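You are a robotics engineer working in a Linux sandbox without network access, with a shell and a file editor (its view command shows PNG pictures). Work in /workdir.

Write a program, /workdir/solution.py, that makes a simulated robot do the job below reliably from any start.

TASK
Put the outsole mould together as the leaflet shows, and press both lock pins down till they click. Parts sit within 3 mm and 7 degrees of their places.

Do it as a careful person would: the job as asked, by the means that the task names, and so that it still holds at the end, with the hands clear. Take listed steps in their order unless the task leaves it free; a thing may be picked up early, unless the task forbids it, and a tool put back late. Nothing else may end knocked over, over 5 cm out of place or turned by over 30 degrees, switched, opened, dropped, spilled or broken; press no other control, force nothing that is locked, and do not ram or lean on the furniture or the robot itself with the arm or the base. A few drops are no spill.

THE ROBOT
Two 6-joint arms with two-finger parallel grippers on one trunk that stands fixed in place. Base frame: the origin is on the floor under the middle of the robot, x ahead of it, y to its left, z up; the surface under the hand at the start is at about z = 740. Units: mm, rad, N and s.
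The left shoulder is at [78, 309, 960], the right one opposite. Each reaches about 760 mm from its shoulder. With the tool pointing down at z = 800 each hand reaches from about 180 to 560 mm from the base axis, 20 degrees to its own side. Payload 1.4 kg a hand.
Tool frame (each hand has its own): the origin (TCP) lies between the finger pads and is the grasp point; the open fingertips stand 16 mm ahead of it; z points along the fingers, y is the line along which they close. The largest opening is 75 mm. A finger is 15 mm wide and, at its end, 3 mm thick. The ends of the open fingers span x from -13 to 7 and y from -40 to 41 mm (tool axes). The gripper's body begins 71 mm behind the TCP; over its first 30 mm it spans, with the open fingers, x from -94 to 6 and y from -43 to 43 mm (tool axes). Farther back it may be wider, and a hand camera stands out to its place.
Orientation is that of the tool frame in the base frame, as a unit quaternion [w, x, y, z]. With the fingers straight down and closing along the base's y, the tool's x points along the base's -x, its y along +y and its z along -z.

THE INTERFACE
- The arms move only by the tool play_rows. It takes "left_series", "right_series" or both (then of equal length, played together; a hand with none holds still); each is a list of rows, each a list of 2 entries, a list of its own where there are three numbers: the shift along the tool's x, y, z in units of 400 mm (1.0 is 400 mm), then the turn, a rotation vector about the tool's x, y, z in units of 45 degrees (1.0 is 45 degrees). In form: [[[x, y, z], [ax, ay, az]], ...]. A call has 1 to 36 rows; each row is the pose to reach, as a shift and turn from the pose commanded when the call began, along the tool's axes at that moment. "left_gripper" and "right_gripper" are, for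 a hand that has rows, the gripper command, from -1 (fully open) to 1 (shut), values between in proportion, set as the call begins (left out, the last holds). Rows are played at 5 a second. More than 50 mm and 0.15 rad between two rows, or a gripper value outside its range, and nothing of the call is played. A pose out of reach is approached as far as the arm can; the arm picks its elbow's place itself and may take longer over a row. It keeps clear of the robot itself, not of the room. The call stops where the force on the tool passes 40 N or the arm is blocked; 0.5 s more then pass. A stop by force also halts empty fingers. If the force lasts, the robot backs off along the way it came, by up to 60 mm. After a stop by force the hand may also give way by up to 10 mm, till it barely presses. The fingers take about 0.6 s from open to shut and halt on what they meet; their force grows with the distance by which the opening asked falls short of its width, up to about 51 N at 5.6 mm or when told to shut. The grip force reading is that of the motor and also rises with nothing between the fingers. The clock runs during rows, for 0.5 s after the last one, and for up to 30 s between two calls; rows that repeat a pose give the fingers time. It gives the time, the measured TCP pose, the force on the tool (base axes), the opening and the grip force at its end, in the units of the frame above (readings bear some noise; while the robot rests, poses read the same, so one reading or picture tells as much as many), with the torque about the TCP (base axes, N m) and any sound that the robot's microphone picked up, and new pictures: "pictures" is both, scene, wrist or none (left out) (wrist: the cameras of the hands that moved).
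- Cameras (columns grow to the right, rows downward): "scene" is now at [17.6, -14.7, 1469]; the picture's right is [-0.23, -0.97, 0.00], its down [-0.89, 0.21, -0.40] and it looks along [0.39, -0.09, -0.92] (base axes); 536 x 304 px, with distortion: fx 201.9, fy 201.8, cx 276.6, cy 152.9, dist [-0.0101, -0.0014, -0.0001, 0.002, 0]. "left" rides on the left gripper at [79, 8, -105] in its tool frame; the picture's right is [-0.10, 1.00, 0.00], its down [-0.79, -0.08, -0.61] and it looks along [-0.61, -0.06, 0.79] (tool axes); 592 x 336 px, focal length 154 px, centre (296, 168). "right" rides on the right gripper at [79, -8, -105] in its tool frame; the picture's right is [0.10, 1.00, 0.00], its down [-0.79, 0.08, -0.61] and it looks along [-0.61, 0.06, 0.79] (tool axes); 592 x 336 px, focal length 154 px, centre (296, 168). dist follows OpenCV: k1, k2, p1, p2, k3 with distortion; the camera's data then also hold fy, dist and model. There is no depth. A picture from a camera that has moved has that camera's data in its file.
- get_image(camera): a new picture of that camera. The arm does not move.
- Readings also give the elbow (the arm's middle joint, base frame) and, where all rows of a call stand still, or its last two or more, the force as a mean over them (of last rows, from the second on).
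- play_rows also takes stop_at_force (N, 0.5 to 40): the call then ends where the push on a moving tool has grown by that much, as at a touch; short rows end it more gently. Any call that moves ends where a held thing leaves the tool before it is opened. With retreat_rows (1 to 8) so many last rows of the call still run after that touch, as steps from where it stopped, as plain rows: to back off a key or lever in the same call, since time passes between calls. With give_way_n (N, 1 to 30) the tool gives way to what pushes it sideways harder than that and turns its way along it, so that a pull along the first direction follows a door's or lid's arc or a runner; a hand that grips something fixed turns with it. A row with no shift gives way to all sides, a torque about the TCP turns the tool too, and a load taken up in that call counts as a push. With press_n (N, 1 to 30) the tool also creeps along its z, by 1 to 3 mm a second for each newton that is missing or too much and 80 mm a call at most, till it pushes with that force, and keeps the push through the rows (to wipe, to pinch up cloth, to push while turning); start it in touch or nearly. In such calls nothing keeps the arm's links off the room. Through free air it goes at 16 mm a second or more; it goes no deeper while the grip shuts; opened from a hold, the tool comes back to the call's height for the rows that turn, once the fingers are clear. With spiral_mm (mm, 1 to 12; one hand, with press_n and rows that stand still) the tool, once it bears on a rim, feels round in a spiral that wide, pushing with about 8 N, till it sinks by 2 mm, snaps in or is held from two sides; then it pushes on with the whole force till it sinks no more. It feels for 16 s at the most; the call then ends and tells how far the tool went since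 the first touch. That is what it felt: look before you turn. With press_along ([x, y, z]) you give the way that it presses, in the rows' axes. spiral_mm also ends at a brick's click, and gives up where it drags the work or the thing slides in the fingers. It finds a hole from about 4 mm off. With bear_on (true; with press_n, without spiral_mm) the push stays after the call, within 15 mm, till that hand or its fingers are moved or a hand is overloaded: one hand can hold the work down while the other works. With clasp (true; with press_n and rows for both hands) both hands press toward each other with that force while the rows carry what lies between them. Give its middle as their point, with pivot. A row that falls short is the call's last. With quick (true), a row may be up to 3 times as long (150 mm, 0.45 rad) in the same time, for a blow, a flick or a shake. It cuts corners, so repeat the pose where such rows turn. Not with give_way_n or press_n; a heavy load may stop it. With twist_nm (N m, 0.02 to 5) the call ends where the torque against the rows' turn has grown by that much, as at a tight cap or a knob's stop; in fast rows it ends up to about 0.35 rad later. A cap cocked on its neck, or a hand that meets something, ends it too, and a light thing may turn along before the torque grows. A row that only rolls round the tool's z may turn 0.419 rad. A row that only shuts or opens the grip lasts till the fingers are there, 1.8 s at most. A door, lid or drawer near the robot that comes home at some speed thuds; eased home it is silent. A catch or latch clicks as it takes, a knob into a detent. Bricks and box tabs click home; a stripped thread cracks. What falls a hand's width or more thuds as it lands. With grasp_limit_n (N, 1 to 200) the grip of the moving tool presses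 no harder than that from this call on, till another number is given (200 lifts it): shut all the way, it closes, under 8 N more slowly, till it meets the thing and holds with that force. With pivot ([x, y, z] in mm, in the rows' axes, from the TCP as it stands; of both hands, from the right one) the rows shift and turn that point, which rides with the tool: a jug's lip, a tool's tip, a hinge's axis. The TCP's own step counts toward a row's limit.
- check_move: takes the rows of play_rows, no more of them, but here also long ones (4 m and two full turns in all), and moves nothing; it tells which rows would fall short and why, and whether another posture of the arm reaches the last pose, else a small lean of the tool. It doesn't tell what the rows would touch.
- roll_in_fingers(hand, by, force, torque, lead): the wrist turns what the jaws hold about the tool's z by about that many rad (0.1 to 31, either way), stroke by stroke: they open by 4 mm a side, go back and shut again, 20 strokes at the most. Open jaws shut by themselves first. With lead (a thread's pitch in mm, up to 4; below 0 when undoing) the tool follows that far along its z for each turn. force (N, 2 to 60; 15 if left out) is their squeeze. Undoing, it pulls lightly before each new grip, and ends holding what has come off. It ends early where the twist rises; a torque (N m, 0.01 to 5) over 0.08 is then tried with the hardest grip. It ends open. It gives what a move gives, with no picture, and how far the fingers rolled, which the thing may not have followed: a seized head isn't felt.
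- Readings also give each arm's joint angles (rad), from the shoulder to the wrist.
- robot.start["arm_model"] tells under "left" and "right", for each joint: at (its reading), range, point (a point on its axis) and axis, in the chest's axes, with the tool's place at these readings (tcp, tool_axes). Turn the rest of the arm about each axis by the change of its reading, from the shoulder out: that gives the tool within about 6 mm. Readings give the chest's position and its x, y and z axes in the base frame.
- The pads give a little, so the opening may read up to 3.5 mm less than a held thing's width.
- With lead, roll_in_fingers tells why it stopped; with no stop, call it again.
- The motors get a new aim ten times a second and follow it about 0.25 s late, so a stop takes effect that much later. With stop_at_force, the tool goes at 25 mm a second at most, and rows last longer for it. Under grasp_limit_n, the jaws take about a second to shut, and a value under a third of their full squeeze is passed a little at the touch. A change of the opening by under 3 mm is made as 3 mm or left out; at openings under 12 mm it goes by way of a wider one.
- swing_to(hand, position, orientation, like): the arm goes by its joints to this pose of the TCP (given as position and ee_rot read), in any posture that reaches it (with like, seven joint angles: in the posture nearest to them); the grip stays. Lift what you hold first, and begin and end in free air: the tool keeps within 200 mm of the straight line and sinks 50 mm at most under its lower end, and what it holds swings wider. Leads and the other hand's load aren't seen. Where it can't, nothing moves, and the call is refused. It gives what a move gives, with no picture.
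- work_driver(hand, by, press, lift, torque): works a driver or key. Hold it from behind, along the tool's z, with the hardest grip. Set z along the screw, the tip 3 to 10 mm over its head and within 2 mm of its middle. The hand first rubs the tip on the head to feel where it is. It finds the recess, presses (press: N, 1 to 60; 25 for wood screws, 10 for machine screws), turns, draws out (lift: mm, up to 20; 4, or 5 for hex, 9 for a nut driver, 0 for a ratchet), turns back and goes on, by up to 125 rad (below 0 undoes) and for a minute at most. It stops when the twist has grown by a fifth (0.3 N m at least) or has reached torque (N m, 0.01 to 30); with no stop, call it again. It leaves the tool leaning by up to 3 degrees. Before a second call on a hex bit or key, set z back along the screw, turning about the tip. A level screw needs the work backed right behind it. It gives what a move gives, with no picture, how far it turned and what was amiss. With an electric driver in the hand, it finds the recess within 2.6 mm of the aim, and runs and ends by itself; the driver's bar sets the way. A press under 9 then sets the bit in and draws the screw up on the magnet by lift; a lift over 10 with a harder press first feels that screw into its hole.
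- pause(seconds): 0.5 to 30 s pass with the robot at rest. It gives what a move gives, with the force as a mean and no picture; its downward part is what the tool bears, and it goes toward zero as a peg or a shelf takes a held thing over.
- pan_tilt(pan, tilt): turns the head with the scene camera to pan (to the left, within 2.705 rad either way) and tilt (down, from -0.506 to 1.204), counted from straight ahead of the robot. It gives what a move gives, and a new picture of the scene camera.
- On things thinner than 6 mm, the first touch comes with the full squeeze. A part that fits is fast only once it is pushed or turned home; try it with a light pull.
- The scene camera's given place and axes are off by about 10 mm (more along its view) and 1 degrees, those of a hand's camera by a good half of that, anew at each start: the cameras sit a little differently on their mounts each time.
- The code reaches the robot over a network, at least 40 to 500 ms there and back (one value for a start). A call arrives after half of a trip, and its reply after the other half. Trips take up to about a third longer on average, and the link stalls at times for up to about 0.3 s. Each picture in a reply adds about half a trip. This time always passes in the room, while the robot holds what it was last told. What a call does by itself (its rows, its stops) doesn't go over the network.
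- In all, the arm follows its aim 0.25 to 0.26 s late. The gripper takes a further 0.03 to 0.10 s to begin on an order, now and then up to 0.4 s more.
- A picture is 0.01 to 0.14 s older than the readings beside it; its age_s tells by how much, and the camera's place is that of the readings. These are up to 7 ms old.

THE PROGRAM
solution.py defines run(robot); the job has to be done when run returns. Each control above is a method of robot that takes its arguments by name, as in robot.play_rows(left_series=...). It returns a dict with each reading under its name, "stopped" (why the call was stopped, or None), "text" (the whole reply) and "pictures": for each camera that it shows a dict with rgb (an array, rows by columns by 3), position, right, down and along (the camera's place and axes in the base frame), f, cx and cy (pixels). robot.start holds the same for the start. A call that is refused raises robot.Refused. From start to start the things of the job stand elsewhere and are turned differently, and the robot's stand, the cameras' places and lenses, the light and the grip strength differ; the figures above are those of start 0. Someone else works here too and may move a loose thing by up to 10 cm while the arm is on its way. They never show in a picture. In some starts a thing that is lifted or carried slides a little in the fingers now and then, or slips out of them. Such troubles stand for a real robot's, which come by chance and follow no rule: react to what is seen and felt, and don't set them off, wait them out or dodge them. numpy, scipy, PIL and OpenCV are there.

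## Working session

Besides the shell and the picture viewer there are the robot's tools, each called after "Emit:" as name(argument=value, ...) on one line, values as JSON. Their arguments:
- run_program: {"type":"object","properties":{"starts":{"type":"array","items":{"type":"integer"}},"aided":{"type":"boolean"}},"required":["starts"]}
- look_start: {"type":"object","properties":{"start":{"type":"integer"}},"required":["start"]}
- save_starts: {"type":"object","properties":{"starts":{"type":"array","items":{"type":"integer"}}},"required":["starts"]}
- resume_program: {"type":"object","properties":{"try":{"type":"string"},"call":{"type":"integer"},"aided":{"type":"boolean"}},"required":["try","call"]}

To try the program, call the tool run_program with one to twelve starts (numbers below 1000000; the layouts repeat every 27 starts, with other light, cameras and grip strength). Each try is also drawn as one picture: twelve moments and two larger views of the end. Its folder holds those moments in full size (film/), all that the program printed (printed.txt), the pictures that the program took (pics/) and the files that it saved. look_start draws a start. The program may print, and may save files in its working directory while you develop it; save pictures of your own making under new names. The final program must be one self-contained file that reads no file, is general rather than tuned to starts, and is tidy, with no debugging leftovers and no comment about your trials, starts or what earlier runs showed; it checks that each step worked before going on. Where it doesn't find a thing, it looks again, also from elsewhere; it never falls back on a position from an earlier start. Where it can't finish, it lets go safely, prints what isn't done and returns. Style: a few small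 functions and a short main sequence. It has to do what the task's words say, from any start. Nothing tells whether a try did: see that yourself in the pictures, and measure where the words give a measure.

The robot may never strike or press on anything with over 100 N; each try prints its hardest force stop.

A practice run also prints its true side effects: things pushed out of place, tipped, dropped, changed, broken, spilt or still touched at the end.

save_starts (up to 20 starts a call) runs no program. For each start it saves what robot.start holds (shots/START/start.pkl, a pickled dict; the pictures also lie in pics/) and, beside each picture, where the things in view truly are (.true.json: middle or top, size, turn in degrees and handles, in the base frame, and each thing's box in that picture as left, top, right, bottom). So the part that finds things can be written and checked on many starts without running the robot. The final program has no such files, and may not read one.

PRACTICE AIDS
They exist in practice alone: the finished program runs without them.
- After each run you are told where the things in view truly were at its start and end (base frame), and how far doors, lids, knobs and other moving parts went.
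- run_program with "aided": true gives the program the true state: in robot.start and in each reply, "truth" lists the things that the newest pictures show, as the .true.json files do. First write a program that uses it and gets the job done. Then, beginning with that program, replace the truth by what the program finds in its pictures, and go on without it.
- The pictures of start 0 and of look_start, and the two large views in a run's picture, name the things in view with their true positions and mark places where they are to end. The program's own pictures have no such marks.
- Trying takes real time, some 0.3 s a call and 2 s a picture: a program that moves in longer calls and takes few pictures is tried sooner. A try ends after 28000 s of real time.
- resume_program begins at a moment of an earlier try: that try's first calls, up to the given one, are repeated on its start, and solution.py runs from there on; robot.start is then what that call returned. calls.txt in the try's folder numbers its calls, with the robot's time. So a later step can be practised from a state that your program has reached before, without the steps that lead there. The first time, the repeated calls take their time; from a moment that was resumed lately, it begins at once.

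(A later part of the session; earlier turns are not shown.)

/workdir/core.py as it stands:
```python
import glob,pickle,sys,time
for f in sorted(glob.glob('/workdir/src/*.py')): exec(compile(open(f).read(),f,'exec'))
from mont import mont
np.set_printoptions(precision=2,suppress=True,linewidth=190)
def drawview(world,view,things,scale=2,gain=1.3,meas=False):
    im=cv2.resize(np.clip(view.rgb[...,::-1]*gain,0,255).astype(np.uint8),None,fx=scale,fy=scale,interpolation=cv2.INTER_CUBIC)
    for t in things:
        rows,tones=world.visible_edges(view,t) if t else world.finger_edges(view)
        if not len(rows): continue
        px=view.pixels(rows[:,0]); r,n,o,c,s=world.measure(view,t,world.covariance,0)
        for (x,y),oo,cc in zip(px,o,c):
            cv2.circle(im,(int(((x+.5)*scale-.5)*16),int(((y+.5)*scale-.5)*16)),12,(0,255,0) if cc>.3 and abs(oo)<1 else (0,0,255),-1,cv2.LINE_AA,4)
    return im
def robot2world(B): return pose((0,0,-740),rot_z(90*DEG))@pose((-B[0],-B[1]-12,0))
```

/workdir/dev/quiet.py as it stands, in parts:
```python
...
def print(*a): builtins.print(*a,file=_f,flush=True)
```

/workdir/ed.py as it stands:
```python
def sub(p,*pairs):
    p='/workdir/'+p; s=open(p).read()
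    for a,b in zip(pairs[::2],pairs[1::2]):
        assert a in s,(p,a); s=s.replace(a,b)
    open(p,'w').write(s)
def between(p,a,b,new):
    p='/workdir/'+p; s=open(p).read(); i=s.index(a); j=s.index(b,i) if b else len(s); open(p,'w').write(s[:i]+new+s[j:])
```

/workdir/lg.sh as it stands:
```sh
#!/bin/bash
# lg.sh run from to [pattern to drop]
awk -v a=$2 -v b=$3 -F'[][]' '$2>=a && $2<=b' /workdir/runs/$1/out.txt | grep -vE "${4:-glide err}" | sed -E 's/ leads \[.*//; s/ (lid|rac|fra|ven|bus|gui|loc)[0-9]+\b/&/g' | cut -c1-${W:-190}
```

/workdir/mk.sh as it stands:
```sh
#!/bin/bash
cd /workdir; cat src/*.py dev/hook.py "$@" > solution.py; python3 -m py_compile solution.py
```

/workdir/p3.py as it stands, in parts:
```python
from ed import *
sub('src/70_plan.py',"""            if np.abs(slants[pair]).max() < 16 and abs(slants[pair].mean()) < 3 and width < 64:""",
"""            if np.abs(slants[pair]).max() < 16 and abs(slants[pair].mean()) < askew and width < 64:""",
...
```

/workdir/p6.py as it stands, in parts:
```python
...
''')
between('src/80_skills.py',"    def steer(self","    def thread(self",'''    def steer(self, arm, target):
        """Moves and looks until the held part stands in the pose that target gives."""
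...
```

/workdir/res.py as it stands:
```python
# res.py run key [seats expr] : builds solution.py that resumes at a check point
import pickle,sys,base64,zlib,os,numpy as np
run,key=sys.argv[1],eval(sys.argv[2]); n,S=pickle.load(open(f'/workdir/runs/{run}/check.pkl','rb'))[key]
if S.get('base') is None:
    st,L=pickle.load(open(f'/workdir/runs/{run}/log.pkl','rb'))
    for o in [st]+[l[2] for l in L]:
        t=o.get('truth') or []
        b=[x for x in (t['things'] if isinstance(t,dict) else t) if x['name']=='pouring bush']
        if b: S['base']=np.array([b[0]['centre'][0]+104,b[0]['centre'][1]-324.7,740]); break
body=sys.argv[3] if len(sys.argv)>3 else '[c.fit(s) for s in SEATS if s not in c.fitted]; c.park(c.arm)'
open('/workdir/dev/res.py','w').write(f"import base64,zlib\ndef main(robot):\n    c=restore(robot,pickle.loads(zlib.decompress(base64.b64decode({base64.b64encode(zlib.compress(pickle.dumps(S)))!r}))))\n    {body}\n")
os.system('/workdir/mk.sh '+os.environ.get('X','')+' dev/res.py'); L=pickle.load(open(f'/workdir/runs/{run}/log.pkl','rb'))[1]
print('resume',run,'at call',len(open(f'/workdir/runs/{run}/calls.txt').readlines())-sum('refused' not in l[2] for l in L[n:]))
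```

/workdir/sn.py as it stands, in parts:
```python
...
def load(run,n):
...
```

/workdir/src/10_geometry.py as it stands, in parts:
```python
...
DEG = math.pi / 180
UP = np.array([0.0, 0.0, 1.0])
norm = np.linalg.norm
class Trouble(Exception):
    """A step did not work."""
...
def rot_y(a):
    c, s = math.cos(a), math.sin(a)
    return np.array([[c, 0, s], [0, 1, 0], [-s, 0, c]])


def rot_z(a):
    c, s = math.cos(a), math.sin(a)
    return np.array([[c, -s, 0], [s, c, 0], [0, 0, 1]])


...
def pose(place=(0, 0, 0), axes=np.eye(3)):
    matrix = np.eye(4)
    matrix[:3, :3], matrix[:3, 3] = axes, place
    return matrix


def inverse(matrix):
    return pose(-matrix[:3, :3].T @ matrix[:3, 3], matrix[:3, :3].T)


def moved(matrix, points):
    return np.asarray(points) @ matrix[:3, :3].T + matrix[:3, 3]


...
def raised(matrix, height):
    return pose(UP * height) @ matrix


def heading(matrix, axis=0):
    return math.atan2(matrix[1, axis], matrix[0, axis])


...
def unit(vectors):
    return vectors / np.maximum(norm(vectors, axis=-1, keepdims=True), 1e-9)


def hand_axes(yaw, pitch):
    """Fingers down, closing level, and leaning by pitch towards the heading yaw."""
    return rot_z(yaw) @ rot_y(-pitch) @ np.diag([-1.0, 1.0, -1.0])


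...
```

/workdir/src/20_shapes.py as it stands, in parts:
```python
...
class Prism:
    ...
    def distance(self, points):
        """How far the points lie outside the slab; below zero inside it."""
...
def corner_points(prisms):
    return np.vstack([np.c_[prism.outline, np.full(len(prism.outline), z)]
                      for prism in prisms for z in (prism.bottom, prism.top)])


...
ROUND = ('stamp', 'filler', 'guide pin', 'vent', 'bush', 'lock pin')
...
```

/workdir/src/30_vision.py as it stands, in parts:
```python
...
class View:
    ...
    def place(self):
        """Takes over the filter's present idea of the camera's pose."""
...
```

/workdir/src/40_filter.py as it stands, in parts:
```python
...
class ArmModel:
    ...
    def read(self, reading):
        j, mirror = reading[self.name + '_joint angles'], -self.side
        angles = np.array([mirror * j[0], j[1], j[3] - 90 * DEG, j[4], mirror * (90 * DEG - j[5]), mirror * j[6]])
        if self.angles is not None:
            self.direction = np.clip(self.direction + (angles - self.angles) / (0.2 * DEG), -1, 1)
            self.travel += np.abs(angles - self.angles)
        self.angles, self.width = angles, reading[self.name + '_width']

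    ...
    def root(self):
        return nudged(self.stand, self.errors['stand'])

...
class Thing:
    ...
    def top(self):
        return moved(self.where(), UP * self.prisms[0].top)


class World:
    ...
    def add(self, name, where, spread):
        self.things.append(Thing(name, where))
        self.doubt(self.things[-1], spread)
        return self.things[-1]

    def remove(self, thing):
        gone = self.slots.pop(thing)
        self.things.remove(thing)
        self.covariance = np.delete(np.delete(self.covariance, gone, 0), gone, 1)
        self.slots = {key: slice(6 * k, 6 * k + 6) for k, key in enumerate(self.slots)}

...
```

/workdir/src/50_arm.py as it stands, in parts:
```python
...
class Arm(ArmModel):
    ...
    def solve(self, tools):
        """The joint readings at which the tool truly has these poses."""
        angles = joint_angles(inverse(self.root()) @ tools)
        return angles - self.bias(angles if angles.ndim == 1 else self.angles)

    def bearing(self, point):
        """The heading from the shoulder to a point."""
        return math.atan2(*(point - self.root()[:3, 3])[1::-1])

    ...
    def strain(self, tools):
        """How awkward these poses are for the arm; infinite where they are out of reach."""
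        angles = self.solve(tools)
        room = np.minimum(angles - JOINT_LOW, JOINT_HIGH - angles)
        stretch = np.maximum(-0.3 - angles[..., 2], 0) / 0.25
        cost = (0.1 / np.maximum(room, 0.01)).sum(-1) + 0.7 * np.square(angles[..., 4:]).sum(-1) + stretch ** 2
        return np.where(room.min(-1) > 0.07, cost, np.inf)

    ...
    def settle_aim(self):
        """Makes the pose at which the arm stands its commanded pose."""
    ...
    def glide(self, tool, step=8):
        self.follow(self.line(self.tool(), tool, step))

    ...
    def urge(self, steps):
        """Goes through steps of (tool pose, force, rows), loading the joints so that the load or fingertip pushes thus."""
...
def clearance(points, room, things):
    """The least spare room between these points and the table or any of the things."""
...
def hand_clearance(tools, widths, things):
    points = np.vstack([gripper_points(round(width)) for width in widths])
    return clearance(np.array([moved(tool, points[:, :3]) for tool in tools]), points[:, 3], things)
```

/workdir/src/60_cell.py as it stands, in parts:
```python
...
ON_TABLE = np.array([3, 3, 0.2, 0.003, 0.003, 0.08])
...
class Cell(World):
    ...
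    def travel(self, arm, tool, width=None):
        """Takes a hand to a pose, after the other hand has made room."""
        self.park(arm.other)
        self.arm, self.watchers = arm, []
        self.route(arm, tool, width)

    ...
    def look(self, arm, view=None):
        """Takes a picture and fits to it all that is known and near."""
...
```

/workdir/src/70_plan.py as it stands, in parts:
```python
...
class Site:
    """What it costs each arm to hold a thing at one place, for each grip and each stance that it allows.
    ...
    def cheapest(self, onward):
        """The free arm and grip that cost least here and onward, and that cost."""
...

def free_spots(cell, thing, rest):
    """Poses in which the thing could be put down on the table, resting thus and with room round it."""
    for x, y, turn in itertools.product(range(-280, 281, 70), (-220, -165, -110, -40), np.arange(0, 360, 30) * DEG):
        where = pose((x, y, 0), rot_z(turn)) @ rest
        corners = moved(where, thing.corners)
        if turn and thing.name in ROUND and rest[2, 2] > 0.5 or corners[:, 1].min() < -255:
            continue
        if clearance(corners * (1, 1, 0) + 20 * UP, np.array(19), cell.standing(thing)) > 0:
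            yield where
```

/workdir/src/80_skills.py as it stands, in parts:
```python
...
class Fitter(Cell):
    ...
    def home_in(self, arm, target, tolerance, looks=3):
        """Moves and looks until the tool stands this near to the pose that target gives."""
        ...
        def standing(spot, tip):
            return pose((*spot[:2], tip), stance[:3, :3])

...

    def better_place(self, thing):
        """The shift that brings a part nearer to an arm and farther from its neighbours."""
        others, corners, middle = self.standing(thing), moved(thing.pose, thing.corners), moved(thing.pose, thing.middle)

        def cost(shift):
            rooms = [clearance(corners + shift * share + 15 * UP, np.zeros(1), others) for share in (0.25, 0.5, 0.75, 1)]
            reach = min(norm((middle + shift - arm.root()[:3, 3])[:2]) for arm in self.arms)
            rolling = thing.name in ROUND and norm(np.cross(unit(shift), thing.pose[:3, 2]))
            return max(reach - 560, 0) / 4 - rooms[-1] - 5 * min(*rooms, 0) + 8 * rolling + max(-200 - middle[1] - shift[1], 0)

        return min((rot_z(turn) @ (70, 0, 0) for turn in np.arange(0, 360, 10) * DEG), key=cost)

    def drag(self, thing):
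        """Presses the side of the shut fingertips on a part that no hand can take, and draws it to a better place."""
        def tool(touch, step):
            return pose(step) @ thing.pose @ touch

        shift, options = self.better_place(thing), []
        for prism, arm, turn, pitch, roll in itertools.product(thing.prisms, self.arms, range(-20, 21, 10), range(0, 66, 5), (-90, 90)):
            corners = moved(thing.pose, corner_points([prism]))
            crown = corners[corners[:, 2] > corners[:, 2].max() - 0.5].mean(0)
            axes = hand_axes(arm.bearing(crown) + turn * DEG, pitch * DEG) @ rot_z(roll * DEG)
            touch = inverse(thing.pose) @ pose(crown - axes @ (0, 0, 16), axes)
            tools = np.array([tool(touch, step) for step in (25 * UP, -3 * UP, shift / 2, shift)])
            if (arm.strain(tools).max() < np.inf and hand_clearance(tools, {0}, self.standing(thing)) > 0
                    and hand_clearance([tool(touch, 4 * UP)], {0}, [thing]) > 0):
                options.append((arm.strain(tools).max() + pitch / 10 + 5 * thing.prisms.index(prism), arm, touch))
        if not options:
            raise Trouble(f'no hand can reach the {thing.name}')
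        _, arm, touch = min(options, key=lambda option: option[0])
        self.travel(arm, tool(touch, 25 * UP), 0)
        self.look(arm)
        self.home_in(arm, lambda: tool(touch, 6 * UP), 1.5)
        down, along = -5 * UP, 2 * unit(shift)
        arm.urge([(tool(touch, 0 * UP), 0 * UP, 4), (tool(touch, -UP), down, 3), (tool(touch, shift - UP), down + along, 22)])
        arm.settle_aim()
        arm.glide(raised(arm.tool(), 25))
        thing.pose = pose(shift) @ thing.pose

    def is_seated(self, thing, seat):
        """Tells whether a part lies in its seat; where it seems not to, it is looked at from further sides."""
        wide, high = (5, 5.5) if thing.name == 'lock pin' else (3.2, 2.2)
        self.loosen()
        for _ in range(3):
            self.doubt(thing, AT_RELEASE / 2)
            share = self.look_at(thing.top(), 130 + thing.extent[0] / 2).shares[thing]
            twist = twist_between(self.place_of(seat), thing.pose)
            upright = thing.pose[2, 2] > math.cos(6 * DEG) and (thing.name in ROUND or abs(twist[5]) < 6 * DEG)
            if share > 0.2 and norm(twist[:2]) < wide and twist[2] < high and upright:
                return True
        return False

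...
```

```bash
cd /workdir && cat > t_drag.py <<'E'
from sn import *
c,a,v=load('050_start4',688)
w=pose((-297.2,202.7,10.1),rot_z(-42*DEG))@pose(axes=rot_y(90*DEG))
w=pose((-297.2,202.7,10.1),rot_z(46*DEG)@rot_y(90*DEG))
t=c.add('lock pin',w,ON_TABLE)
print([ (x.name,np.round(x.pose[:3,3]),round(heading(x.pose)/DEG)) for x in c.things if x.name in('leaflet','rack')], a.root()[:3,3], moved(w,t.middle),t.top())
shift=c.better_place(t); print(shift)
for prism in t.prisms:
  corners=moved(t.pose,corner_points([prism])); crown=corners[corners[:,2]>corners[:,2].max()-.5].mean(0); print('crown',crown,norm((crown-a.root()[:3,3])[:2]))
  for roll in(-90,-45,0,45,90,180):
    s=''
    for pitch in range(40,86,5):
        best=None
        for turn in range(-30,31,10):
            axes=hand_axes(a.bearing(crown)+turn*DEG,pitch*DEG)@rot_z(roll*DEG); T=pose(crown-axes@(0,0,16),axes)
            st=a.strain(np.array([raised(T,25),raised(T,-3)])).max()
            if st<np.inf:
                r=(round(hand_clearance([raised(T,-3)],{0},c.standing(t))),round(st),turn,round(a.solve(T)[2],2))
                if best is None or r>best: best=r
        s+=f' {pitch}:{best[0]}/{best[1]}/{best[3]}' if best else ''
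    print(roll,s)
E
python3 t_drag.py
```

```text
[('leaflet', array([ 16., 162.,   0.]), 0), ('rack', array([-326.,  -50.,    0.]), 90)] [-389.26 -492.48  221.75] [-275.67  225.     10.07] [-255.52  245.86   10.1 ]
[-35.   -60.62   0.  ]
crown [-260.73  240.47   20.1 ] 744.1313848939225
-90  60:11/11/-1.01 65:-2/8/-0.87 70:-7/6/-0.73 75:-10/8/-0.82 80:-18/9/-0.85 85:-26/11/-0.94
-45  65:-15/10/-1.0 70:-27/12/-1.04 75:-39/9/-0.94 80:-51/8/-0.9 85:-62/8/-0.92
0  70:-40/8/-0.95 75:-52/10/-1.01 80:-64/8/-0.93 85:-75/8/-0.92
45  65:-15/10/-1.03 70:-27/12/-1.04 75:-39/9/-0.95 80:-51/8/-0.91 85:-62/9/-0.93
90  60:13/8/-0.88 65:7/8/-0.87 70:-2/13/-1.06 75:-10/12/-1.02 80:-18/7/-0.82 85:-26/9/-0.89
180 
crown [-280.88  219.6    13.27] 720.2876878630227
-90  50:7/10/-0.97 55:0/11/-1.0 60:-7/7/-0.83 65:-8/6/-0.74 70:-14/5/-0.69 75:-20/5/-0.57 80:-25/12/-1.02 85:-33/7/-0.79
-45  55:2/11/-1.03 60:-10/8/-0.92 65:-22/5/-0.77 70:-34/8/-0.93 75:-46/6/-0.85 80:-57/6/-0.83 85:-69/7/-0.85
0  60:-22/7/-0.92 65:-34/6/-0.87 70:-47/9/-0.99 75:-59/7/-0.88 80:-71/6/-0.83 85:-82/6/-0.83
45  55:2/10/-0.99 60:-10/8/-0.91 65:-22/5/-0.77 70:-34/8/-0.93 75:-46/6/-0.85 80:-57/6/-0.82 85:-69/7/-0.85
90  50:7/12/-0.97 55:4/11/-1.0 60:1/7/-0.83 65:-7/4/-0.59 70:-17/3/-0.55 75:-20/3/-0.55 80:-25/4/-0.57 85:-33/7/-0.78
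180 
```

```bash
cd /workdir && python3 - <<'E'
from ed import *
between('src/80_skills.py',"    def better_place(self, thing):","    def is_seated",'''    def drag(self, thing):
        """Presses the side of the shut fingertips on a part that no hand can take, and draws it to a better place."""
        def tool(end, height):
            return raised(thing.pose @ end, height)

        arm, shift, *ends = best_stroke(self, thing)
        first, last = inverse(thing.pose) @ ends
        self.travel(arm, tool(first, 25), 0)
        self.look(arm)
        self.home_in(arm, lambda: tool(first, 6), 2)
        down, along = -5 * UP, 2 * unit(shift)
        arm.urge([(tool(first, -2), 0 * UP, 4), (tool(first, -3), down, 3), (tool(last, -3), down + along, 22)])
        arm.settle_aim()
        arm.glide(raised(arm.tool(), 25))
        thing.pose = pose(0.7 * shift) @ thing.pose

''')
s=open('src/70_plan.py').read()
s+='''

def shifts(cell, thing):
    """The shifts that take a part past its neighbours; first those after which it is easiest to pick up."""
    def room(shift):
        return clearance(moved(thing.pose, thing.corners) + shift + 25 * UP * 0, np.zeros(1), cell.standing(thing))

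    def cost(shift):
        where = pose(shift) @ thing.pose
        reach = min(norm((moved(where, thing.middle) - arm.root()[:3, 3])[:2]) for arm in cell.arms)
        return min(Site(cell, thing, where).cheapest(0)[2], 30) + max(reach - 560, 0) / 3 - room(shift)

    ways = [rot_z(turn) @ (60, 0, 0) for turn in np.arange(0, 360, 20) * DEG]
    return sorted((shift for shift in ways if thing.pose[1, 3] + shift[1] > -230
                   and min(room(shift * share) for share in (0.3, 0.6, 1)) > 0), key=cost)


def best_stroke(cell, thing):
    """The arm, the shift, and the first and last pose of the tool for dragging a part.

    A rod would roll from under the fingertips, so they reach over it, at its thinnest part if they can.
    """
    rod = thing.name in ROUND and thing.pose[2, 2] < 0.5
    for shift in shifts(cell, thing):
        options = []
        for rank, prism in enumerate(thing.prisms[::-1] if rod else thing.prisms):
            corners = moved(thing.pose, corner_points([prism]))
            tip = corners[corners[:, 2] > corners[:, 2].max() - 0.5].mean(0) - 10 * rod * unit(shift)
            for arm, turn, pitch, rise, roll in itertools.product(cell.arms, range(-20, 21, 10), range(0, 66, 5), (0, 12), (-90, 90)):
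                axes = [hand_axes(arm.bearing(tip) + turn * DEG, lean * DEG) @ rot_z(roll * DEG)
                        for lean in (pitch, pitch - rise / 2, pitch - rise)]
                tools = np.array([pose(tip + shift * k / 2 - axes[k] @ (0, 0, 16), axes[k]) for k in range(3)])
                strain = arm.strain(np.array([raised(tools[0], 25), *tools])).max()
                options.append((strain + pitch / 10 + rise / 10 + 5 * rank, arm, tools))
        for cost, arm, tools in sorted(options, key=lambda option: option[0]):
            if (cost < np.inf and hand_clearance(raised(tools, -3), {0}, cell.standing(thing)) > 0
                    and hand_clearance([raised(tools[0], 4)], {0}, [thing]) > 0):
                return arm, shift, tools[0], tools[2]
    raise Trouble(f'no hand can reach the {thing.name}')
'''
s=s.replace('''        return clearance(moved(thing.pose, thing.corners) + shift + 25 * UP * 0, np.zeros(1), cell.standing(thing))''','''        return side_room(moved(thing.pose, thing.corners) + shift, cell.standing(thing))''')
s=s.replace('''        if clearance(corners * (1, 1, 0) + 20 * UP, np.array(19), cell.standing(thing)) > 0:
            yield where''','''        if side_room(corners, cell.standing(thing)) > 19:
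            yield where''')
s=s.replace('''def free_spots(''','''def side_room(points, things):
    """How far the points keep from the things when seen from above, up to 25 mm."""
    flat = points * (1, 1, 0) + 8 * UP
    return min(25, *(prism.distance(moved(inverse(thing.pose), flat)).min() for thing in things for prism in thing.prisms))


def free_spots(''')
open('src/70_plan.py','w').write(s)
E
cat > t_drag.py <<'E'
from sn import *
c,a,v=load('050_start4',688)
for yaw in (46,90,0,180,-90,-45,135):
    w=pose((-275.7,225,10.1),rot_z(yaw*DEG)@rot_y(90*DEG))@pose((0,0,-31))
    t=c.add('lock pin',w,ON_TABLE); t0=time.time()
    try:
        arm,shift,f,l=best_stroke(c,t)
        print(yaw,np.round(shift),np.round(moved(f,(0,0,16))),'pitch',[round(math.acos(-x[2,2])/DEG) for x in(f,l)],'q3',arm.solve(f)[2].round(2),round(time.time()-t0,1),'s', Site(c,t,pose(shift)@w).cheapest(0)[2])
    except Trouble as e: print(yaw,e,round(time.time()-t0,1))
    c.remove(t)
E
python3 t_drag.py
```

```text
46 [-10. -59.   0.] [-279.  229.   13.] pitch [55, 43] q3 -0.82 1.4 s 5.960313078599673
90 [ 10. -59.   0.] [-277.  227.   13.] pitch [60, 60] q3 -0.76 1.8 s 3.707651198283625
0 [-10. -59.   0.] [-281.  235.   13.] pitch [55, 43] q3 -0.9 0.8 s inf
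180 [-10. -59.   0.] [-266.  235.   13.] pitch [65, 53] q3 -0.79 0.7 s inf
-90 [ 10. -59.   0.] [-277.  213.   20.] pitch [55, 55] q3 -0.69 2.9 s 3.40849372334907
-45 [-30. -52.   0.] [-255.  218.   20.] pitch [60, 48] q3 -0.68 2.3 s 10.359782636389031
135 [-30. -52.   0.] [-265.  228.   13.] pitch [55, 43] q3 -0.84 1.5 s 10.302703263267976
```

```bash
cd /workdir && python3 res.py 050_start4 "('drag',666)" "c.fit(SEATS[13]); c.fit(SEATS[14]); [c.lock(s) for s in LOCKS]; c.park(c.arm)"
```

```text
resume 050_start4 at call 666
```

Emit:
resume_program(try="050_start4", call=666, aided=true)

```text
start 4: the program ran to its end; ended at 1963 s after 238 calls; force stops 0; side effects: none; picture: runs/061_start4/film.png
truly, at the start (base frame, mm): heel tread plate middle [415.0, -357.0, 752.0], turned -169.0 degrees; arch tread plate middle [408.0, -504.0, 747.0], turned -107.0 degrees; ball tread plate middle [498.0, -383.0, 747.0], turned 69.0 degrees; toe tread plate middle [644.0, -88.0, 747.0], turned 155.0 degrees; size stamp middle [397.0, -456.0, 750.0], turned -171.0 degrees; heel filler middle [335.0, -435.0, 745.0], turned -66.0 degrees; mould frame middle [383.0, -53.0, 751.0], turned -51.0 degrees; mould lid middle [475.0, 140.0, 755.0], turned -3.0 degrees; guide pin middle [617.0, 235.0, 782.0], turned -90.0 degrees; air vent middle [403.0, 235.0, 776.0], turned -90.0 degrees; guide pin middle [577.0, 235.0, 782.0], turned -90.0 degrees; air vent middle [369.0, 235.0, 776.0], turned -90.0 degrees; pouring bush middle [443.0, 235.0, 779.0], turned -90.0 degrees; lock pin middle [508.0, 276.0, 750.0], turned 67.0 degrees; lock pin middle [771.0, 185.0, 750.0], turned 44.0 degrees; yellow sandal middle [427.0, 495.0, 760.0], turned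 -5.0 degrees
truly, at the end (base frame, mm): mould frame middle [547.0, -89.0, 779.0], turned -90.0 degrees; mould lid middle [548.0, -89.0, 805.0], turned -90.0 degrees; guide pin middle [548.0, 4.0, 780.0], turned -124.0 degrees; air vent middle [544.0, -120.0, 808.0], turned 79.0 degrees; guide pin middle [547.0, -184.0, 780.0], turned -124.0 degrees; air vent middle [650.0, -82.0, 747.0], turned 2.0 degrees; pouring bush middle [548.0, -53.0, 803.0], turned -105.0 degrees; lock pin middle [552.0, 30.0, 811.0], turned 146.0 degrees; lock pin middle [548.0, -206.0, 813.0], turned -169.0 degrees; mould leaflet middle [801.0, -104.0, 873.0], turned -91.0 degrees
 File "solution.py", line 1897, in fit
    raise Trouble(f'the {seat.name} is not in its place')
<run_path>.Trouble: the lock pin is not in its place
```

```bash
cd /workdir && python3 an.py 061_start4; W=230 ./lg.sh 061_start4 0 130 "glide err|creep"
```

```text
## 061_start4

0:13 lock pin DRAG@4 lc26w7p35/35>T rc8w20p-35/56 slid@74 slid@85 V(30,-2,68)t180y80 G(94,-0,40)t1 L(119,-0,50)t3  | 97:14 lock pin lc15w7p5/5>T lc8w20p-35/56 slid@136 slid@140 slid@155 slid@159 G(-94,1,40)t3 L(-120,1,50)t0  UNSEATED@172 lc6w20p32/36 <182 the lock pin is not between the fingers> lc6w20p32/36 <187 the lock pin is not where it was> lc6w20p33/36 <200 the lock pin is not between the fingers> lc6w20p33/36 <205 the lock pin is not where it was> lc6w20p35/31 <222 the lock pin is not between the fingers> lc6w20p37/31 <235 the lock pin is not between the fingers> <238 the lock pin is not in its place> File "solution.py", line 2003, in <lambda> old=getattr(cls,name); setattr(cls,name,lambda s,*a,**k:f(old,s,*a,**k)) ~^^^^^^^^^^^^^^ File "solution.py", line 2086, in _ CHECK[SEATS.index(seat)]=(len(LOG),state(s)); dbg('=====',SEATS.index(seat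),seat.name,'t',TAP[0].las ~~~^^^^^^^^ File "solution.py", line 1897, in fit raise Trouble(f'the {seat.name} is not in its place') <run_path>.Trouble: the lock pin is not in its place 
[0] ===== 13 lock pin t 1472.5
[2] look l [-291. 123. 103.] inn [1. -0.2 0.2] bas77 rac78 q3 -0.3 | 
[4] look l [-291. 81. 138.] inn [-0.4 -0. 1. ] bas65 rac78 lid38 q3 -0.1 | 
[4]  recognise [-255. 254. 0.] lock pin@-44:0.80 lock pin@-25:0.33 lock pin@-106:0.32 -> lock pin [-297.8 202.6 10.1] yaw 50.0 up [36.8 43.9] true err [-3.2 2.3 0. ] yaw 134 tilt 90
[4] == no plan lock pin [-297.8 206.4 10.1] yaw -134.7 up [41.2 39.8] true err [-0.8 3.9 0.1] yaw 134 tilt 90
[4] == drag lock pin [-297.8 206.4 10.1] yaw -134.7 up [41.2 39.8] true err [-0.8 3.9 0.1] yaw 134 tilt 90
[6] look l [-284. 220. 49.] inn [-0.9 0.2 -0.6] rac22 loc76 q3 -0.8 | 
[8] look l [-283. 220. 32.] inn [-0.1 -0.1 -0.3] loc85 q3 -0.8 | 
[9]  urge lag [-0.5 -0.4 -0.2] [0.1 -0.4 0.3] F [0.7 6.7 2.8] T [-293.7 161.4 21.8] 
[11] == dragged lock pin [-305. 163.7 10.2] yaw 45.9 up [41.5 39.5] true err [-1.9 23.1 2.2] yaw -81 tilt 81
[13] look l [-286. 132. 84.] inn [1.4 -0.3 0.1] bas81 rac59 q3 -0.4 | 
[13]  recognise [-261. 197. 0.] lock pin@143:0.66 lock pin@-23:0.33 lock pin@79:0.29 -> lock pin [-299.7 138.2 10.1] yaw 55.0 up [32.9 46.9] true err [-1.2 1.6 2. ] yaw -81 tilt 81
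[13] == plan lock pin [-298.4 138.3 10.1] yaw 58.2 up [33.1 46.8] true err [0.3 1.6 2. ] yaw -81 tilt 81 | l c26.5 w7 p35/35 y44/30 o19 tilt0.26 -> None [95. -246. 10.] 6.8s
[15] look l [-297. 141. 60.] inn [-0.7 0.5 1.7] bas54 rac80 ven0 fra7 lid60 loc37 q3 -0.9 | 
[18] look l [-293. 139. 38.] inn [-0. -0.7 -1.6] bas42 rac86 ven0 fra22 lid45 loc49 q3 -0.9 | 
[21] look l [-293. 140. 39.] inn [0.3 0.1 -0.4] bas43 rac86 ven0 fra23 lid51 loc50 q3 -0.9 | 
[26] look l [-293. 140. 22.] inn [-0.1 0.3 0.2] bas56 rac82 fil55 fra27 loc49 q3 -0.9 | 
[29]  grip 0 moved [0.1 0.4 1.1] w 6.8 T [-292.9 140.5 23.5]
[30] look l [-293. 140. 23.] inn [-0.5 -0.2 -0.5] bas54 rac80 fil53 fra24 lid0 q3 -0.9 | lock pin [-298.6 139.4 9.6] up [33.8 46.3] yaw 144.2 err [-1.6 2.4 0.5]
[32] look l [-293. 141. 55.] inn [-0.1 -0. 1.2] bas54 rac80 ven0 fra15 lid60 loc81 q3 -1.0 | lock pin [-298.1 140.1 41.7] up [34. 46.1] yaw 144.4 err [-1. 2. 1.5]
[35] look l [98. -244. 41.] inn [0. 1.1 0.6] bas83 ven0 fra58 lid56 loc77 q3 -0.2 | lock pin [94.6 -246.3 28.1] up [49.5 28.8] yaw 62.0 err [2.1 2.3 0.2]
[36]  urge lag [-0.3 -0.2 -0.1] [0.1 0. 0.1] F [0.6 0.6 3.1] lock pin [94.2 -246.4 8.4] up [49.6 28.8] yaw 111.7 err [1.7 2.2 -0.6] 
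[38]  grip 14.8 moved [-0. 0. -0.] w 14.8 T [97.5 -244.2 22.7]
[41] look l [100. -245. 54.] inn [0.3 -1.7 -0.7] bas84 ven0 fra51 lid46 loc56 q3 -0.2 | 
[45] look r [108. -190. 51.] inn [-1.5 1.1 -1.3] rac60 lid33 q3 0.1 | 
[45]  recognise [137. -221. 0.] lock pin@-61:0.65 lock pin@-159:0.48 lock pin@113:0.46 -> lock pin [90.4 -246.8 10.1] yaw 30.0 up [49.6 28.6] true err [-1.1 -1.3 0. ] yaw 120 tilt 90
[45] == plan lock pin [91.2 -249.3 10.1] yaw -152.1 up [48.6 30.4] true err [-0.8 -2.9 0. ] yaw 120 tilt 90 | r c7.9 w20 p-35/56 y32/105 o32 tilt0.00 -> lock pin [120. 1. 43.] 0.1s
[47] look r [147. -216. 55.] inn [1.5 -0.7 0.5] bas76 ven0 bus20 gui59 fra46 lid59 loc73 q3 0.3 | 
[50] look r [147. -215. 36.] inn [0.3 0.5 0.4] bas73 ven0 gui55 fra56 lid70 loc69 q3 0.3 | 
[54] look r [147. -215. 20.] inn [0.2 0.2 0.2] bas70 gui91 fra53 lid79 loc73 q3 0.3 | 
[57]  grip 0 moved [0.1 -0.3 -0. ] w 18.4 T [147.2 -215.6 19.5]
[58] look r [147. -216. 20.] inn [-0.2 -0.3 -0. ] bas72 fra49 lid78 loc68 q3 0.3 | lock pin [92.5 -250.9 10. ] up [49. 29.7] yaw -61.2 err [-0.3 -2.9 -0.1]
[60] look r [148. -216. 48.] inn [1. -0.2 0.1] bas74 ven0 gui67 fra52 lid68 loc68 q3 0.3 | lock pin [93.3 -251.7 38.3] up [48.7 30.2] yaw -72.1 err [0.4 -3.3 0.2]
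[60] == thread
[62] == watch [(array([-1., -27., 150.]), 48, 257, 90, 60)]
[63] look l [-2. -26. 150.] inn [0.2 0.5 0.5] bas28 ven0 ven0 bus91 gui43 fra4 lid34 loc65 q3 -0.3 | lock pin [121.1 -0.9 78.5] up [-0. -0.3] yaw 104.8 err [4.8 1. -0.5]
[64] look r [119. -12. 142.] inn [-3.6 -0.9 0.7] bas49 rac49 ven0 ven0 bus87 gui76 fra15 lid36 loc38 q3 0.5 | lock pin [116.8 -2.7 77.9] up [0.1 -0.2] yaw 105.0 err [0.5 0.2 -0.1]
[69] look l [-2. -27. 149.] inn [-0.4 0. -0.5] bas26 ven0 ven0 bus88 gui50 fra8 lid32 loc69 q3 -0.3 | lock pin [120.3 0.7 62.6] up [-0. -0.7] yaw 105.0 err [0. 0.3 0.6]
[70] look r [123. -10. 126.] inn [1.1 -1.1 -1.2] bas39 rac50 ven0 ven0 bus84 gui100 fra22 lid40 loc59 q3 0.5 | lock pin [121.4 -0.9 61.3] up [-0.4 -0.1] yaw 104.8 err [0.9 -1. -0.7]
[73] look l [-2. -27. 148.] inn [0.6 -0.5 -1.4] bas28 ven0 ven0 bus75 gui48 fra5 lid30 loc59 q3 -0.3 | lock pin [120.1 0.3 61.4] up [0.1 -1.4] yaw 104.8 err [0.9 -0.4 -0.6]
[74] look r [122. -10. 126.] inn [-0.1 0.3 0.8] bas43 rac49 ven0 ven0 bus77 gui100 fra17 lid40 loc66 q3 0.5 | lock pin [119.8 0.7 62.5] up [0. -1.4] yaw 104.7 err [0.5 -0. 0.4]
[74] == slid [-1.3 0.2 0.9] [0.1 -1.1 -0. ] lock pin [119.8 0.7 62.5] up [0. -1.4] yaw 104.7 err [0.5 -0. 0.4]
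[74] == steered lock pin [119.8 0.7 62.5] up [0. -1.4] yaw 104.7 err [0.5 -0. 0.4] V(31,-3,68)t180y79 G(94,-0,40)t1 L(119,-0,63)t1 
[84] look l [-2. -28. 147.] inn [0.3 -0.3 0.7] bas28 ven0 ven0 bus85 gui41 fra4 lid32 loc59 q3 -0.3 | lock pin [120.2 -0.6 49.9] up [-0.3 1. ] yaw 105.1 err [0.7 -0.1 -0.1]
[85] look r [122. -9. 114.] inn [-0.7 -0.4 0.3] bas35 rac40 ven0 ven0 bus76 gui94 gui100 fra18 lid44 loc54 q3 0.5 | lock pin [119.5 -1.6 48.5] up [-0.4 1.6] yaw 105.4 err [-0.1 -0.7 -1.6]
[85] == slid [2.4 0.2 -0.8] [-0.2 2.3 0.1] lock pin [119.5 -1.6 48.5] up [-0.4 1.6] yaw 105.4 err [-0.1 -0.7 -1.6]
[88] look l [-2. -28. 147.] inn [0.1 -0.2 -0.1] bas27 ven0 ven0 bus86 gui29 fra3 lid32 loc68 q3 -0.3 | lock pin [120.4 -0.7 47.9] up [0. -0.2] yaw 104.8 err [1.1 -0.7 -1.1]
[89] look r [123. -11. 113.] inn [-0.3 -0.1 0.1] bas38 rac41 ven0 ven0 bus77 gui100 gui84 fra25 lid36 loc65 q3 0.6 | lock pin [119.9 -1.1 48.3] up [0. 0.3] yaw 105.0 err [0.6 -0.9 -0.7]
[89] == steered lock pin [119.9 -1.1 48.3] up [0. 0.3] yaw 105.0 err [0.6 -0.9 -0.7] V(30,-2,68)t180y80 G(94,-0,40)t1 L(119,-0,50)t3 
[89] == caught lock pin [119.9 -1.1 48.3] up [0. 0.3] yaw 105.0 err [0.6 -0.9 -0.7] V(30,-2,68)t180y80 G(94,-0,40)t1 L(119,-0,50)t3 
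[90]  grip 26.4 moved [0. 0. 0.] w 26.5 T [122.7 -10.6 113.2]
[93] look l [-3. -28. 146.] inn [-0.8 0.9 0.1] bas28 ven0 ven0 bus86 gui45 fra2 lid32 loc40 q3 -0.3 | 
[94] look r [123. -10. 144.] inn [0.6 0.2 0.5] bas47 rac52 ven0 ven0 bus82 gui58 fra17 lid40 loc54 q3 0.5 | 
[97] look r [127. 28. 147.] inn [0.2 1.1 -0.4] bas36 ven0 ven0 bus63 gui64 fra6 lid44 loc47 q3 -0.4 | 
[97] == seated True lock pin [120. -0.6 44.5] yaw 105.0 up [0.4 3.5] true err [0.9 -0.7 2.5] yaw -81 tilt 3
[97] ===== done lock pin [120. -0.6 44.5] yaw 105.0 up [0.4 3.5] true err [0.9 -0.7 2.5] yaw -81 tilt 3
[97] ===== 14 lock pin t 1686.6
[100] look l [-366. -26. 69.] inn [1.4 -1.4 1.6] bas63 rac80 fra41 lid38 q3 -0.1 | 
[100]  recognise [-356. -15. 0.] lock pin@-27:0.63 lock pin@-131:0.56 lock pin@-158:0.47 -> lock pin [-383.5 -71.5 10.1] yaw 65.0 up [24.2 51.9] true err [-4.7 -4.4 0. ] yaw 157 tilt 90
[100] == plan lock pin [-383.4 -67.3 10.1] yaw 35.7 up [26.3 50.9] true err [-3.5 -0.7 0. ] yaw 157 tilt 90 | l c14.9 w7 p5/5 y63/30 o19 tilt-0.00 -> None [-325. -246. 10.] 5.9s
[102] look l [-377. -51. 53.] inn [-2.5 -0.3 0.6] bas45 rac69 fra22 lid53 loc72 q3 -0.3 | 
[104] look l [-375. -51. 36.] inn [-0.3 -0.4 -0.3] bas46 rac71 fra27 lid64 loc57 q3 -0.3 | 
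[106] look l [-375. -50. 21.] inn [0.1 -0.1 -0.3] bas46 rac71 fra40 lid78 loc48 q3 -0.3 | 
[109]  grip 0 moved [-0.2 0. 0. ] w 7.0 T [-375.3 -50. 21.5]
[110] look l [-375. -50. 22.] inn [-0.1 -0.2 0.1] bas45 rac72 fra38 lid74 loc26 q3 -0.3 | lock pin [-383.6 -66.9 10.2] up [27.8 50.1] yaw 105.9 err [-1.8 -1.8 0.2]
[112] look l [-375. -49. 52.] inn [-0. -0.4 1.4] bas46 rac71 fra21 lid56 loc26 q3 -0.3 | lock pin [-383.6 -66. 40.8] up [28.2 49.9] yaw 129.2 err [-1.7 -2. 0.8]
[115] look l [-308. -237. 38.] inn [0.6 -0.9 -0.3] rac72 loc72 q3 0.7 | lock pin [-324.1 -246.2 26.8] up [49.6 28.7] yaw -4.6 err [0.4 -0.7 -2.2]
[116]  urge lag [0.7 -1.8 -1.2] [-0.2 -0. -0.1] F [-0.6 -1.9 4.8] lock pin [-324.8 -248.1 7.4] up [49.7 28.5] yaw -76.6 err [0.8 -0.6 -2.6] 
[118]  grip 15.0 moved [-0.2 0.1 0. ] w 14.9 T [-308.7 -239.1 19.1]
[121] look l [-308. -236. 51.] inn [-0.1 0.3 0. ] rac74 loc51 q3 0.7 | 
[123] look l [-316. -206. 59.] inn [-0.5 -0.6 0.1] bas56 rac85 fra25 lid53 q3 0.5 | 
[123]  recognise [-283. -219. 0.] lock pin@-63:0.74 lock pin@42:0.31 lock pin@-67:0.29 -> lock pin [-328. -247. 10.1] yaw 30.0 up [49.6 28.6] true err [-1.5 -0.6 0. ] yaw 122 tilt 90
[123] == plan lock pin [-327.2 -249.8 10.1] yaw -101.5 up [47.6 31.8] true err [-1.7 -1.6 0. ] yaw 122 tilt 90 | l c7.8 w20 p-35/56 y34/59 o32 tilt-0.00 -> lock pin [-120. 2. 44.] 0.1s
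[125] look l [-274. -214. 53.] inn [0.3 0.9 -1.3] rac67 loc54 q3 -0.2 | 
[127] look l [-272. -214. 38.] inn [0.5 0.4 0. ] rac68 loc56 q3 -0.2 | 
[130] look l [-273. -214. 18.] inn [0.1 -0.2 0. ] rac64 loc60 q3 -0.2 | 
```

```bash
cd /workdir && W=250 ./lg.sh 061_start4 133 190 "glide err" | cut -c1-250; python3 tl.py 061_start4 158 184 "lock|frame|lid" 547.3,-89.3,740
```

```text
[133]  grip 0 moved [0. 0. 0.] w 18.4 T [-273. -214.4 17.9]
[134] look l [-273. -214. 17.] inn [-0.3 0.8 -0.4] rac66 loc43 q3 -0.2 | lock pin [-327.3 -250.3 9.8] up [48.5 30.5] yaw -45.8 err [-2.3 -1.9 -0.1]
[136] look l [-274. -214. 46.] inn [0.2 0.4 -0.2] rac72 loc40 q3 -0.2 | lock pin [-327.5 -250.6 38.1] up [48.4 30.6] yaw -28.1 err [-2.6 -2.1 0.5]
[136] == slid [-3.3 0.8 5.5] [2. -6.7 -1.3] lock pin [-328.3 -250.2 31.8] up [46.9 32.2] yaw 18.8 err [-4.2 -0.8 -2.4]
[136] == thread
[138] == watch [(array([-6., -52., 159.]), 47, 264, 88, 60)]
[139] look r [-7. -52. 159.] inn [-0.3 -0.5 0.2] bas68 rac55 ven0 ven0 bus94 gui100 fra7 lid53 loc72 q3 0.4 | lock pin [-118.9 -4.3 82.1] up [3.1 4.7] yaw 59.8 err [-2.5 1.3 -0. ]
[140] look l [-118. -8. 147.] inn [0.5 -1.8 0.7] bas47 rac68 ven0 ven0 bus77 gui69 fra6 lid39 loc42 q3 0.0 | lock pin [-118.5 -7.2 80.9] up [3.3 4.9] yaw 58.2 err [-1. -1.5 -0.3]
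[140] == slid [3.6 -0.2 -4.7] [1.2 6.4 1.5] lock pin [-118.5 -7.2 80.9] up [3.3 4.9] yaw 58.2 err [-1. -1.5 -0.3]
[143]  creep 2 [0.4 0.3 -0.5] lock pin [-119.2 1. 62.5] up [0.2 -0.8] yaw 59.6 err [-0.3 -0.4 0.5] G(-94,1,40)t3 L(-119,1,63)t2 0.4,0.3,63
[144] look r [-6. -54. 157.] inn [-0.1 -0.4 0.3] bas62 rac49 ven0 ven0 bus96 gui80 fra8 lid53 loc68 q3 0.4 | lock pin [-119.1 1. 62. ] up [-0. -1.2] yaw 59.4 err [-0.4 -0.6 -0. ]
[145] look l [-122. -7. 128.] inn [-0.4 -0.3 -0.6] bas42 rac76 ven0 ven18 bus82 gui65 fra11 lid43 loc50 q3 0.2 | lock pin [-119.7 0.4 61. ] up [0.3 -0.8] yaw 59.1 err [-0.8 -1. -1. ]
[145] == steered lock pin [-119.7 0.4 61. ] up [0.3 -0.8] yaw 59.1 err [-0.8 -1. -1. ] G(-94,1,40)t3 L(-119,1,63)t2 
[151]  creep 6 [0.2 0.4 0.3] lock pin [-119.8 0.3 50.7] up [-0.2 -0.7] yaw 59.6 err [-0.2 -2.1 -1.3] G(-94,1,40)t3 L(-120,2,53)t2 1.4,1.7,60 -2.0,-3.2,54F0.5 -1.1,-2.3,50 -0.9,-1.4,50 0.2,0.4,51
[153]  creep 1 [-0.3 -0. 0.3] lock pin [-120.1 -0.1 49.3] up [-0.1 -0.7] yaw 59.6 err [-0.5 -2.4 -1.7] G(-94,1,40)t3 L(-120,2,52)t2 
[154] look r [-7. -54. 156.] inn [-0.8 0.1 0.5] bas59 rac47 ven0 ven0 bus90 gui86 fra9 lid54 loc68 q3 0.4 | lock pin [-119.1 1.9 49.7] up [-1.3 -2.9] yaw 59.4 err [-0.2 -1.6 -1.4]
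[155] look l [-123. -7. 117.] inn [-0.1 0.7 0.9] bas39 rac78 ven0 ven21 bus67 gui88 fra14 lid46 loc63 q3 0.2 | lock pin [-119.1 2.3 50.7] up [-1.3 -2.6] yaw 59.7 err [-0.1 -1. -0.4]
[155] == slid [-1.5 -0.2 1.4] [0.1 -2.2 -0.2] lock pin [-119.1 2.3 50.7] up [-1.3 -2.6] yaw 59.7 err [-0.1 -1. -0.4]
[157]  creep 1 [0.1 0.7 0.1] lock pin [-119.6 1.4 49.9] up [-0.4 -1.1] yaw 59.6 err [-0.1 -0.1 0.8] G(-94,1,40)t3 L(-120,1,50)t0 
[158] look r [-7. -54. 156.] inn [0.3 -0.4 -0.2] bas57 rac48 ven0 ven0 bus89 gui94 fra3 lid55 loc53 q3 0.4 | lock pin [-120.4 -0.2 49.8] up [0.1 -0. ] yaw 59.5 err [-0.6 -1.1 0.8]
[159] look l [-123. -7. 115.] inn [-0.2 -0.5 -1.5] bas39 rac81 ven0 ven21 bus75 gui75 fra14 lid40 loc60 q3 0.2 | lock pin [-120.8 -1. 48.5] up [0.3 0.3] yaw 59.6 err [-1. -1.8 -0.5]
[159] == slid [0.9 -0. -1.5] [0. 1.3 -0. ] lock pin [-120.8 -1. 48.5] up [0.3 0.3] yaw 59.6 err [-1. -1.8 -0.5]
[159] == steered lock pin [-120.8 -1. 48.5] up [0.3 0.3] yaw 59.6 err [-1. -1.8 -0.5] G(-94,1,40)t3 L(-120,1,50)t0 
[159] == caught lock pin [-120.8 -1. 48.5] up [0.3 0.3] yaw 59.6 err [-1. -1.8 -0.5] G(-94,1,40)t3 L(-120,1,50)t0 
[160]  grip 26.4 moved [0. 0. 0.] w 26.5 T [-123.2 -6.5 114.8]
[163] look r [-6. -55. 156.] inn [0.5 -0.1 0.2] bas62 rac46 ven0 ven0 bus91 gui85 fra3 lid48 loc31 q3 0.4 | 
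[164] look l [-124. -7. 142.] inn [-0.5 1.2 1.1] bas45 rac67 ven0 ven29 bus79 gui67 fra3 lid37 loc36 q3 0.2 | 
[167] look r [-126. 7. 157.] inn [-1.1 0.7 -1.2] bas66 rac69 ven0 bus90 gui47 fra14 lid43 loc39 q3 -0.3 | 
[170] look l [-108. 14. 157.] inn [1.7 0.5 -0.2] bas43 ven0 ven0 bus62 gui47 fra4 lid36 loc36 q3 -0.5 | 
[172] look l [-120. 16. 159.] inn [-0.7 -0.9 -1. ] bas58 rac66 ven0 ven1 bus72 gui58 gui74 fra7 lid36 loc41 loc28 q3 -0.5 | 
[172] == seated False lock pin [-120. -0.5 55.5] yaw 59.5 up [0. 3.] true err [-0.2 0.1 13.5] yaw 239 tilt 2
[172] == plan lock pin [-120. -0.5 55.5] yaw 59.5 up [0. 3.] true err [-0.2 0.1 13.5] yaw 239 tilt 2 | l c5.7 w20 p32/36 y61/60 o32 tilt-0.03 -> lock pin [-120. -1. 44.] 0.1s
[174] look l [-120. -4. 157.] inn [-0.1 0.1 1. ] bas52 rac75 ven0 ven8 bus60 gui66 fra5 lid35 loc26 q3 -0.5 | 
[176] look l [-122. -3. 139.] inn [0.4 0.3 0.1] bas56 rac77 ven0 ven2 bus67 gui77 fra4 lid35 loc21 q3 -0.5 | 
[178] look l [-123. -4. 123.] inn [-0.1 0.1 -0.4] bas55 rac82 ven0 ven3 bus67 gui67 fra1 lid32 loc28 q3 -0.4 | 
[181]  grip 0 moved [0. 0. 0.] w 0.0 T [-123. -4. 123.4]
[182]  grip 32.1 moved [0. 0. 0.] w 32.0 T [-123. -4. 123.4]
[182] TROUBLE the lock pin is not between the fingers
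[182] == recover 32.0
[185] == plan lock pin [-120. -0.8 55.9] yaw 59.8 up [0.4 3. ] true err [-0.1 -0.2 13.9] yaw 239 tilt 2 | l c5.7 w20 p32/36 y61/60 o32 tilt-0.02 -> lock pin [-120. -1. 44.] 0.1s
[187] look l [-123. -4. 158.] inn [0.1 -0.4 0.2] bas53 rac75 ven0 ven0 bus50 gui75 fra2 lid34 loc19 q3 -0.5 | 
[187] TROUBLE the lock pin is not where it was
[187] == recover 32.0
[190] == plan lock pin [-120.3 -0.8 55.1] yaw 60.0 up [-0.1 2.4] true err [-0.6 -0.5 13.1] yaw 239 tilt 2 | l c5.5 w20 p33/36 y61/60 o32 tilt-0.02 -> lock pin [-120. -1. 44.] 0.1s
158 play_ r 1 F(0,0,1)   fra(1,-0,39)y0t0 lid(1,1,65)y0t0 loc(-119,1,80)y232t0 loc(120,3,73)y-81t5
159 play_ l 1 F(-0,1,0)   fra(1,-0,39)y0t0 lid(1,1,65)y0t0 loc(-119,1,80)y232t0 loc(120,3,73)y-81t5
160 play_ l 5 F(1,-1,1)   fra(1,-0,39)y0t0 lid(1,-0,65)y0t0 loc(-119,1,73)y239t2 loc(120,3,73)y-81t6
161 play_ l 5 F(-1,-1,-2)   fra(1,-0,39)y0t0 lid(1,-0,65)y0t0 loc(-119,1,73)y239t2 loc(120,3,73)y-81t6
162 swing l 0 F(2,2,0)   fra(1,-0,39)y0t0 lid(1,-0,65)y0t0 loc(-119,1,73)y239t2 loc(120,3,73)y-81t6
163 play_ r 1 F(0,0,1)   fra(1,-0,39)y0t0 lid(1,-0,65)y0t0 loc(-119,1,73)y239t2 loc(120,3,73)y-81t6
164 play_ l 1 F(0,0,-1)   fra(1,-0,39)y0t0 lid(1,-0,65)y0t0 loc(-119,1,73)y239t2 loc(120,3,73)y-81t6
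165 play_ l 29 F(-2,3,1)   fra(1,-0,39)y0t0 lid(1,-0,65)y0t0 loc(-119,1,73)y239t2 loc(120,3,73)y-81t6
166 play_ r 13 F(4,-4,0)   fra(1,-0,39)y0t0 lid(1,-0,65)y0t0 loc(-119,1,73)y239t2 loc(120,3,73)y-81t6
167 play_ r 1 F(3,-5,-1)   fra(1,-0,39)y0t0 lid(1,-0,65)y0t0 loc(-119,1,73)y239t2 loc(120,3,73)y-81t6
168 play_ r 30 F(2,4,1)   fra(1,-0,39)y0t0 lid(1,-0,65)y0t0 loc(-119,1,73)y239t2 loc(120,3,73)y-81t6
169 play_ l 30 F(1,2,1)   fra(1,-0,39)y0t0 lid(1,-0,65)y0t0 loc(-119,1,73)y239t2 loc(120,3,73)y-81t6
170 play_ l 1 F(0,2,2)   fra(1,-0,39)y0t0 lid(1,-0,65)y0t0 loc(-119,1,73)y239t2 loc(120,3,73)y-81t6
171 play_ l 15 F(-0,0,-2)   fra(1,-0,39)y0t0 lid(1,-0,65)y0t0 loc(-119,1,73)y239t2 loc(120,3,73)y-81t6
172 play_ l 1 F(0,-0,-1)   fra(1,-0,39)y0t0 lid(1,-0,65)y0t0 loc(-119,1,73)y239t2 loc(120,3,73)y-81t6
173 play_ l 12 F(4,4,1)   fra(1,-0,39)y0t0 lid(1,-0,65)y0t0 loc(-119,1,73)y239t2 loc(120,3,73)y-81t6
174 play_ l 1 F(2,4,1)   fra(1,-0,39)y0t0 lid(1,-0,65)y0t0 loc(-119,1,73)y239t2 loc(120,3,73)y-81t6
175 play_ l 4 F(-1,-3,2)   fra(1,-0,39)y0t0 lid(1,-0,65)y0t0 loc(-119,1,73)y239t2 loc(120,3,73)y-81t6
176 play_ l 1 F(-2,-2,0)   fra(1,-0,39)y0t0 lid(1,-0,65)y0t0 loc(-119,1,73)y239t2 loc(120,3,73)y-81t6
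177 play_ l 4 F(0,1,3)   fra(1,-0,39)y0t0 lid(1,-0,65)y0t0 loc(-119,1,73)y239t2 loc(120,3,73)y-81t6
178 play_ l 1 F(2,1,2)   fra(1,-0,39)y0t0 lid(1,-0,65)y0t0 loc(-119,1,73)y239t2 loc(120,3,73)y-81t6
179 swing l 0 F(-2,-2,-0)   fra(1,-0,39)y0t0 lid(1,-0,65)y0t0 loc(-119,1,73)y239t2 loc(120,3,73)y-81t6
180 play_ l 7 F(0,-0,0)   fra(1,-0,39)y0t0 lid(1,-0,65)y0t0 loc(-119,1,73)y239t2 loc(120,3,73)y-81t6
181 play_ l 3 F(-0,0,-0)   fra(1,-0,39)y0t0 lid(1,-0,65)y0t0 loc(-119,1,73)y239t2 loc(120,3,73)y-81t6
182 play_ l 5 F(0,-0,0)   fra(1,-0,39)y0t0 lid(1,-0,65)y0t0 loc(-119,1,73)y239t2 loc(120,3,73)y-81t6
183 pause r 0 F(1,1,0)   fra(1,-0,39)y0t0 lid(1,-0,65)y0t0 loc(-119,1,73)y239t2 loc(120,3,73)y-81t6
184 swing l 0 F(0,-0,0)   fra(1,-0,39)y0t0 lid(1,-0,65)y0t0 loc(-119,1,73)y239t2 loc(120,3,73)y-81t6
```

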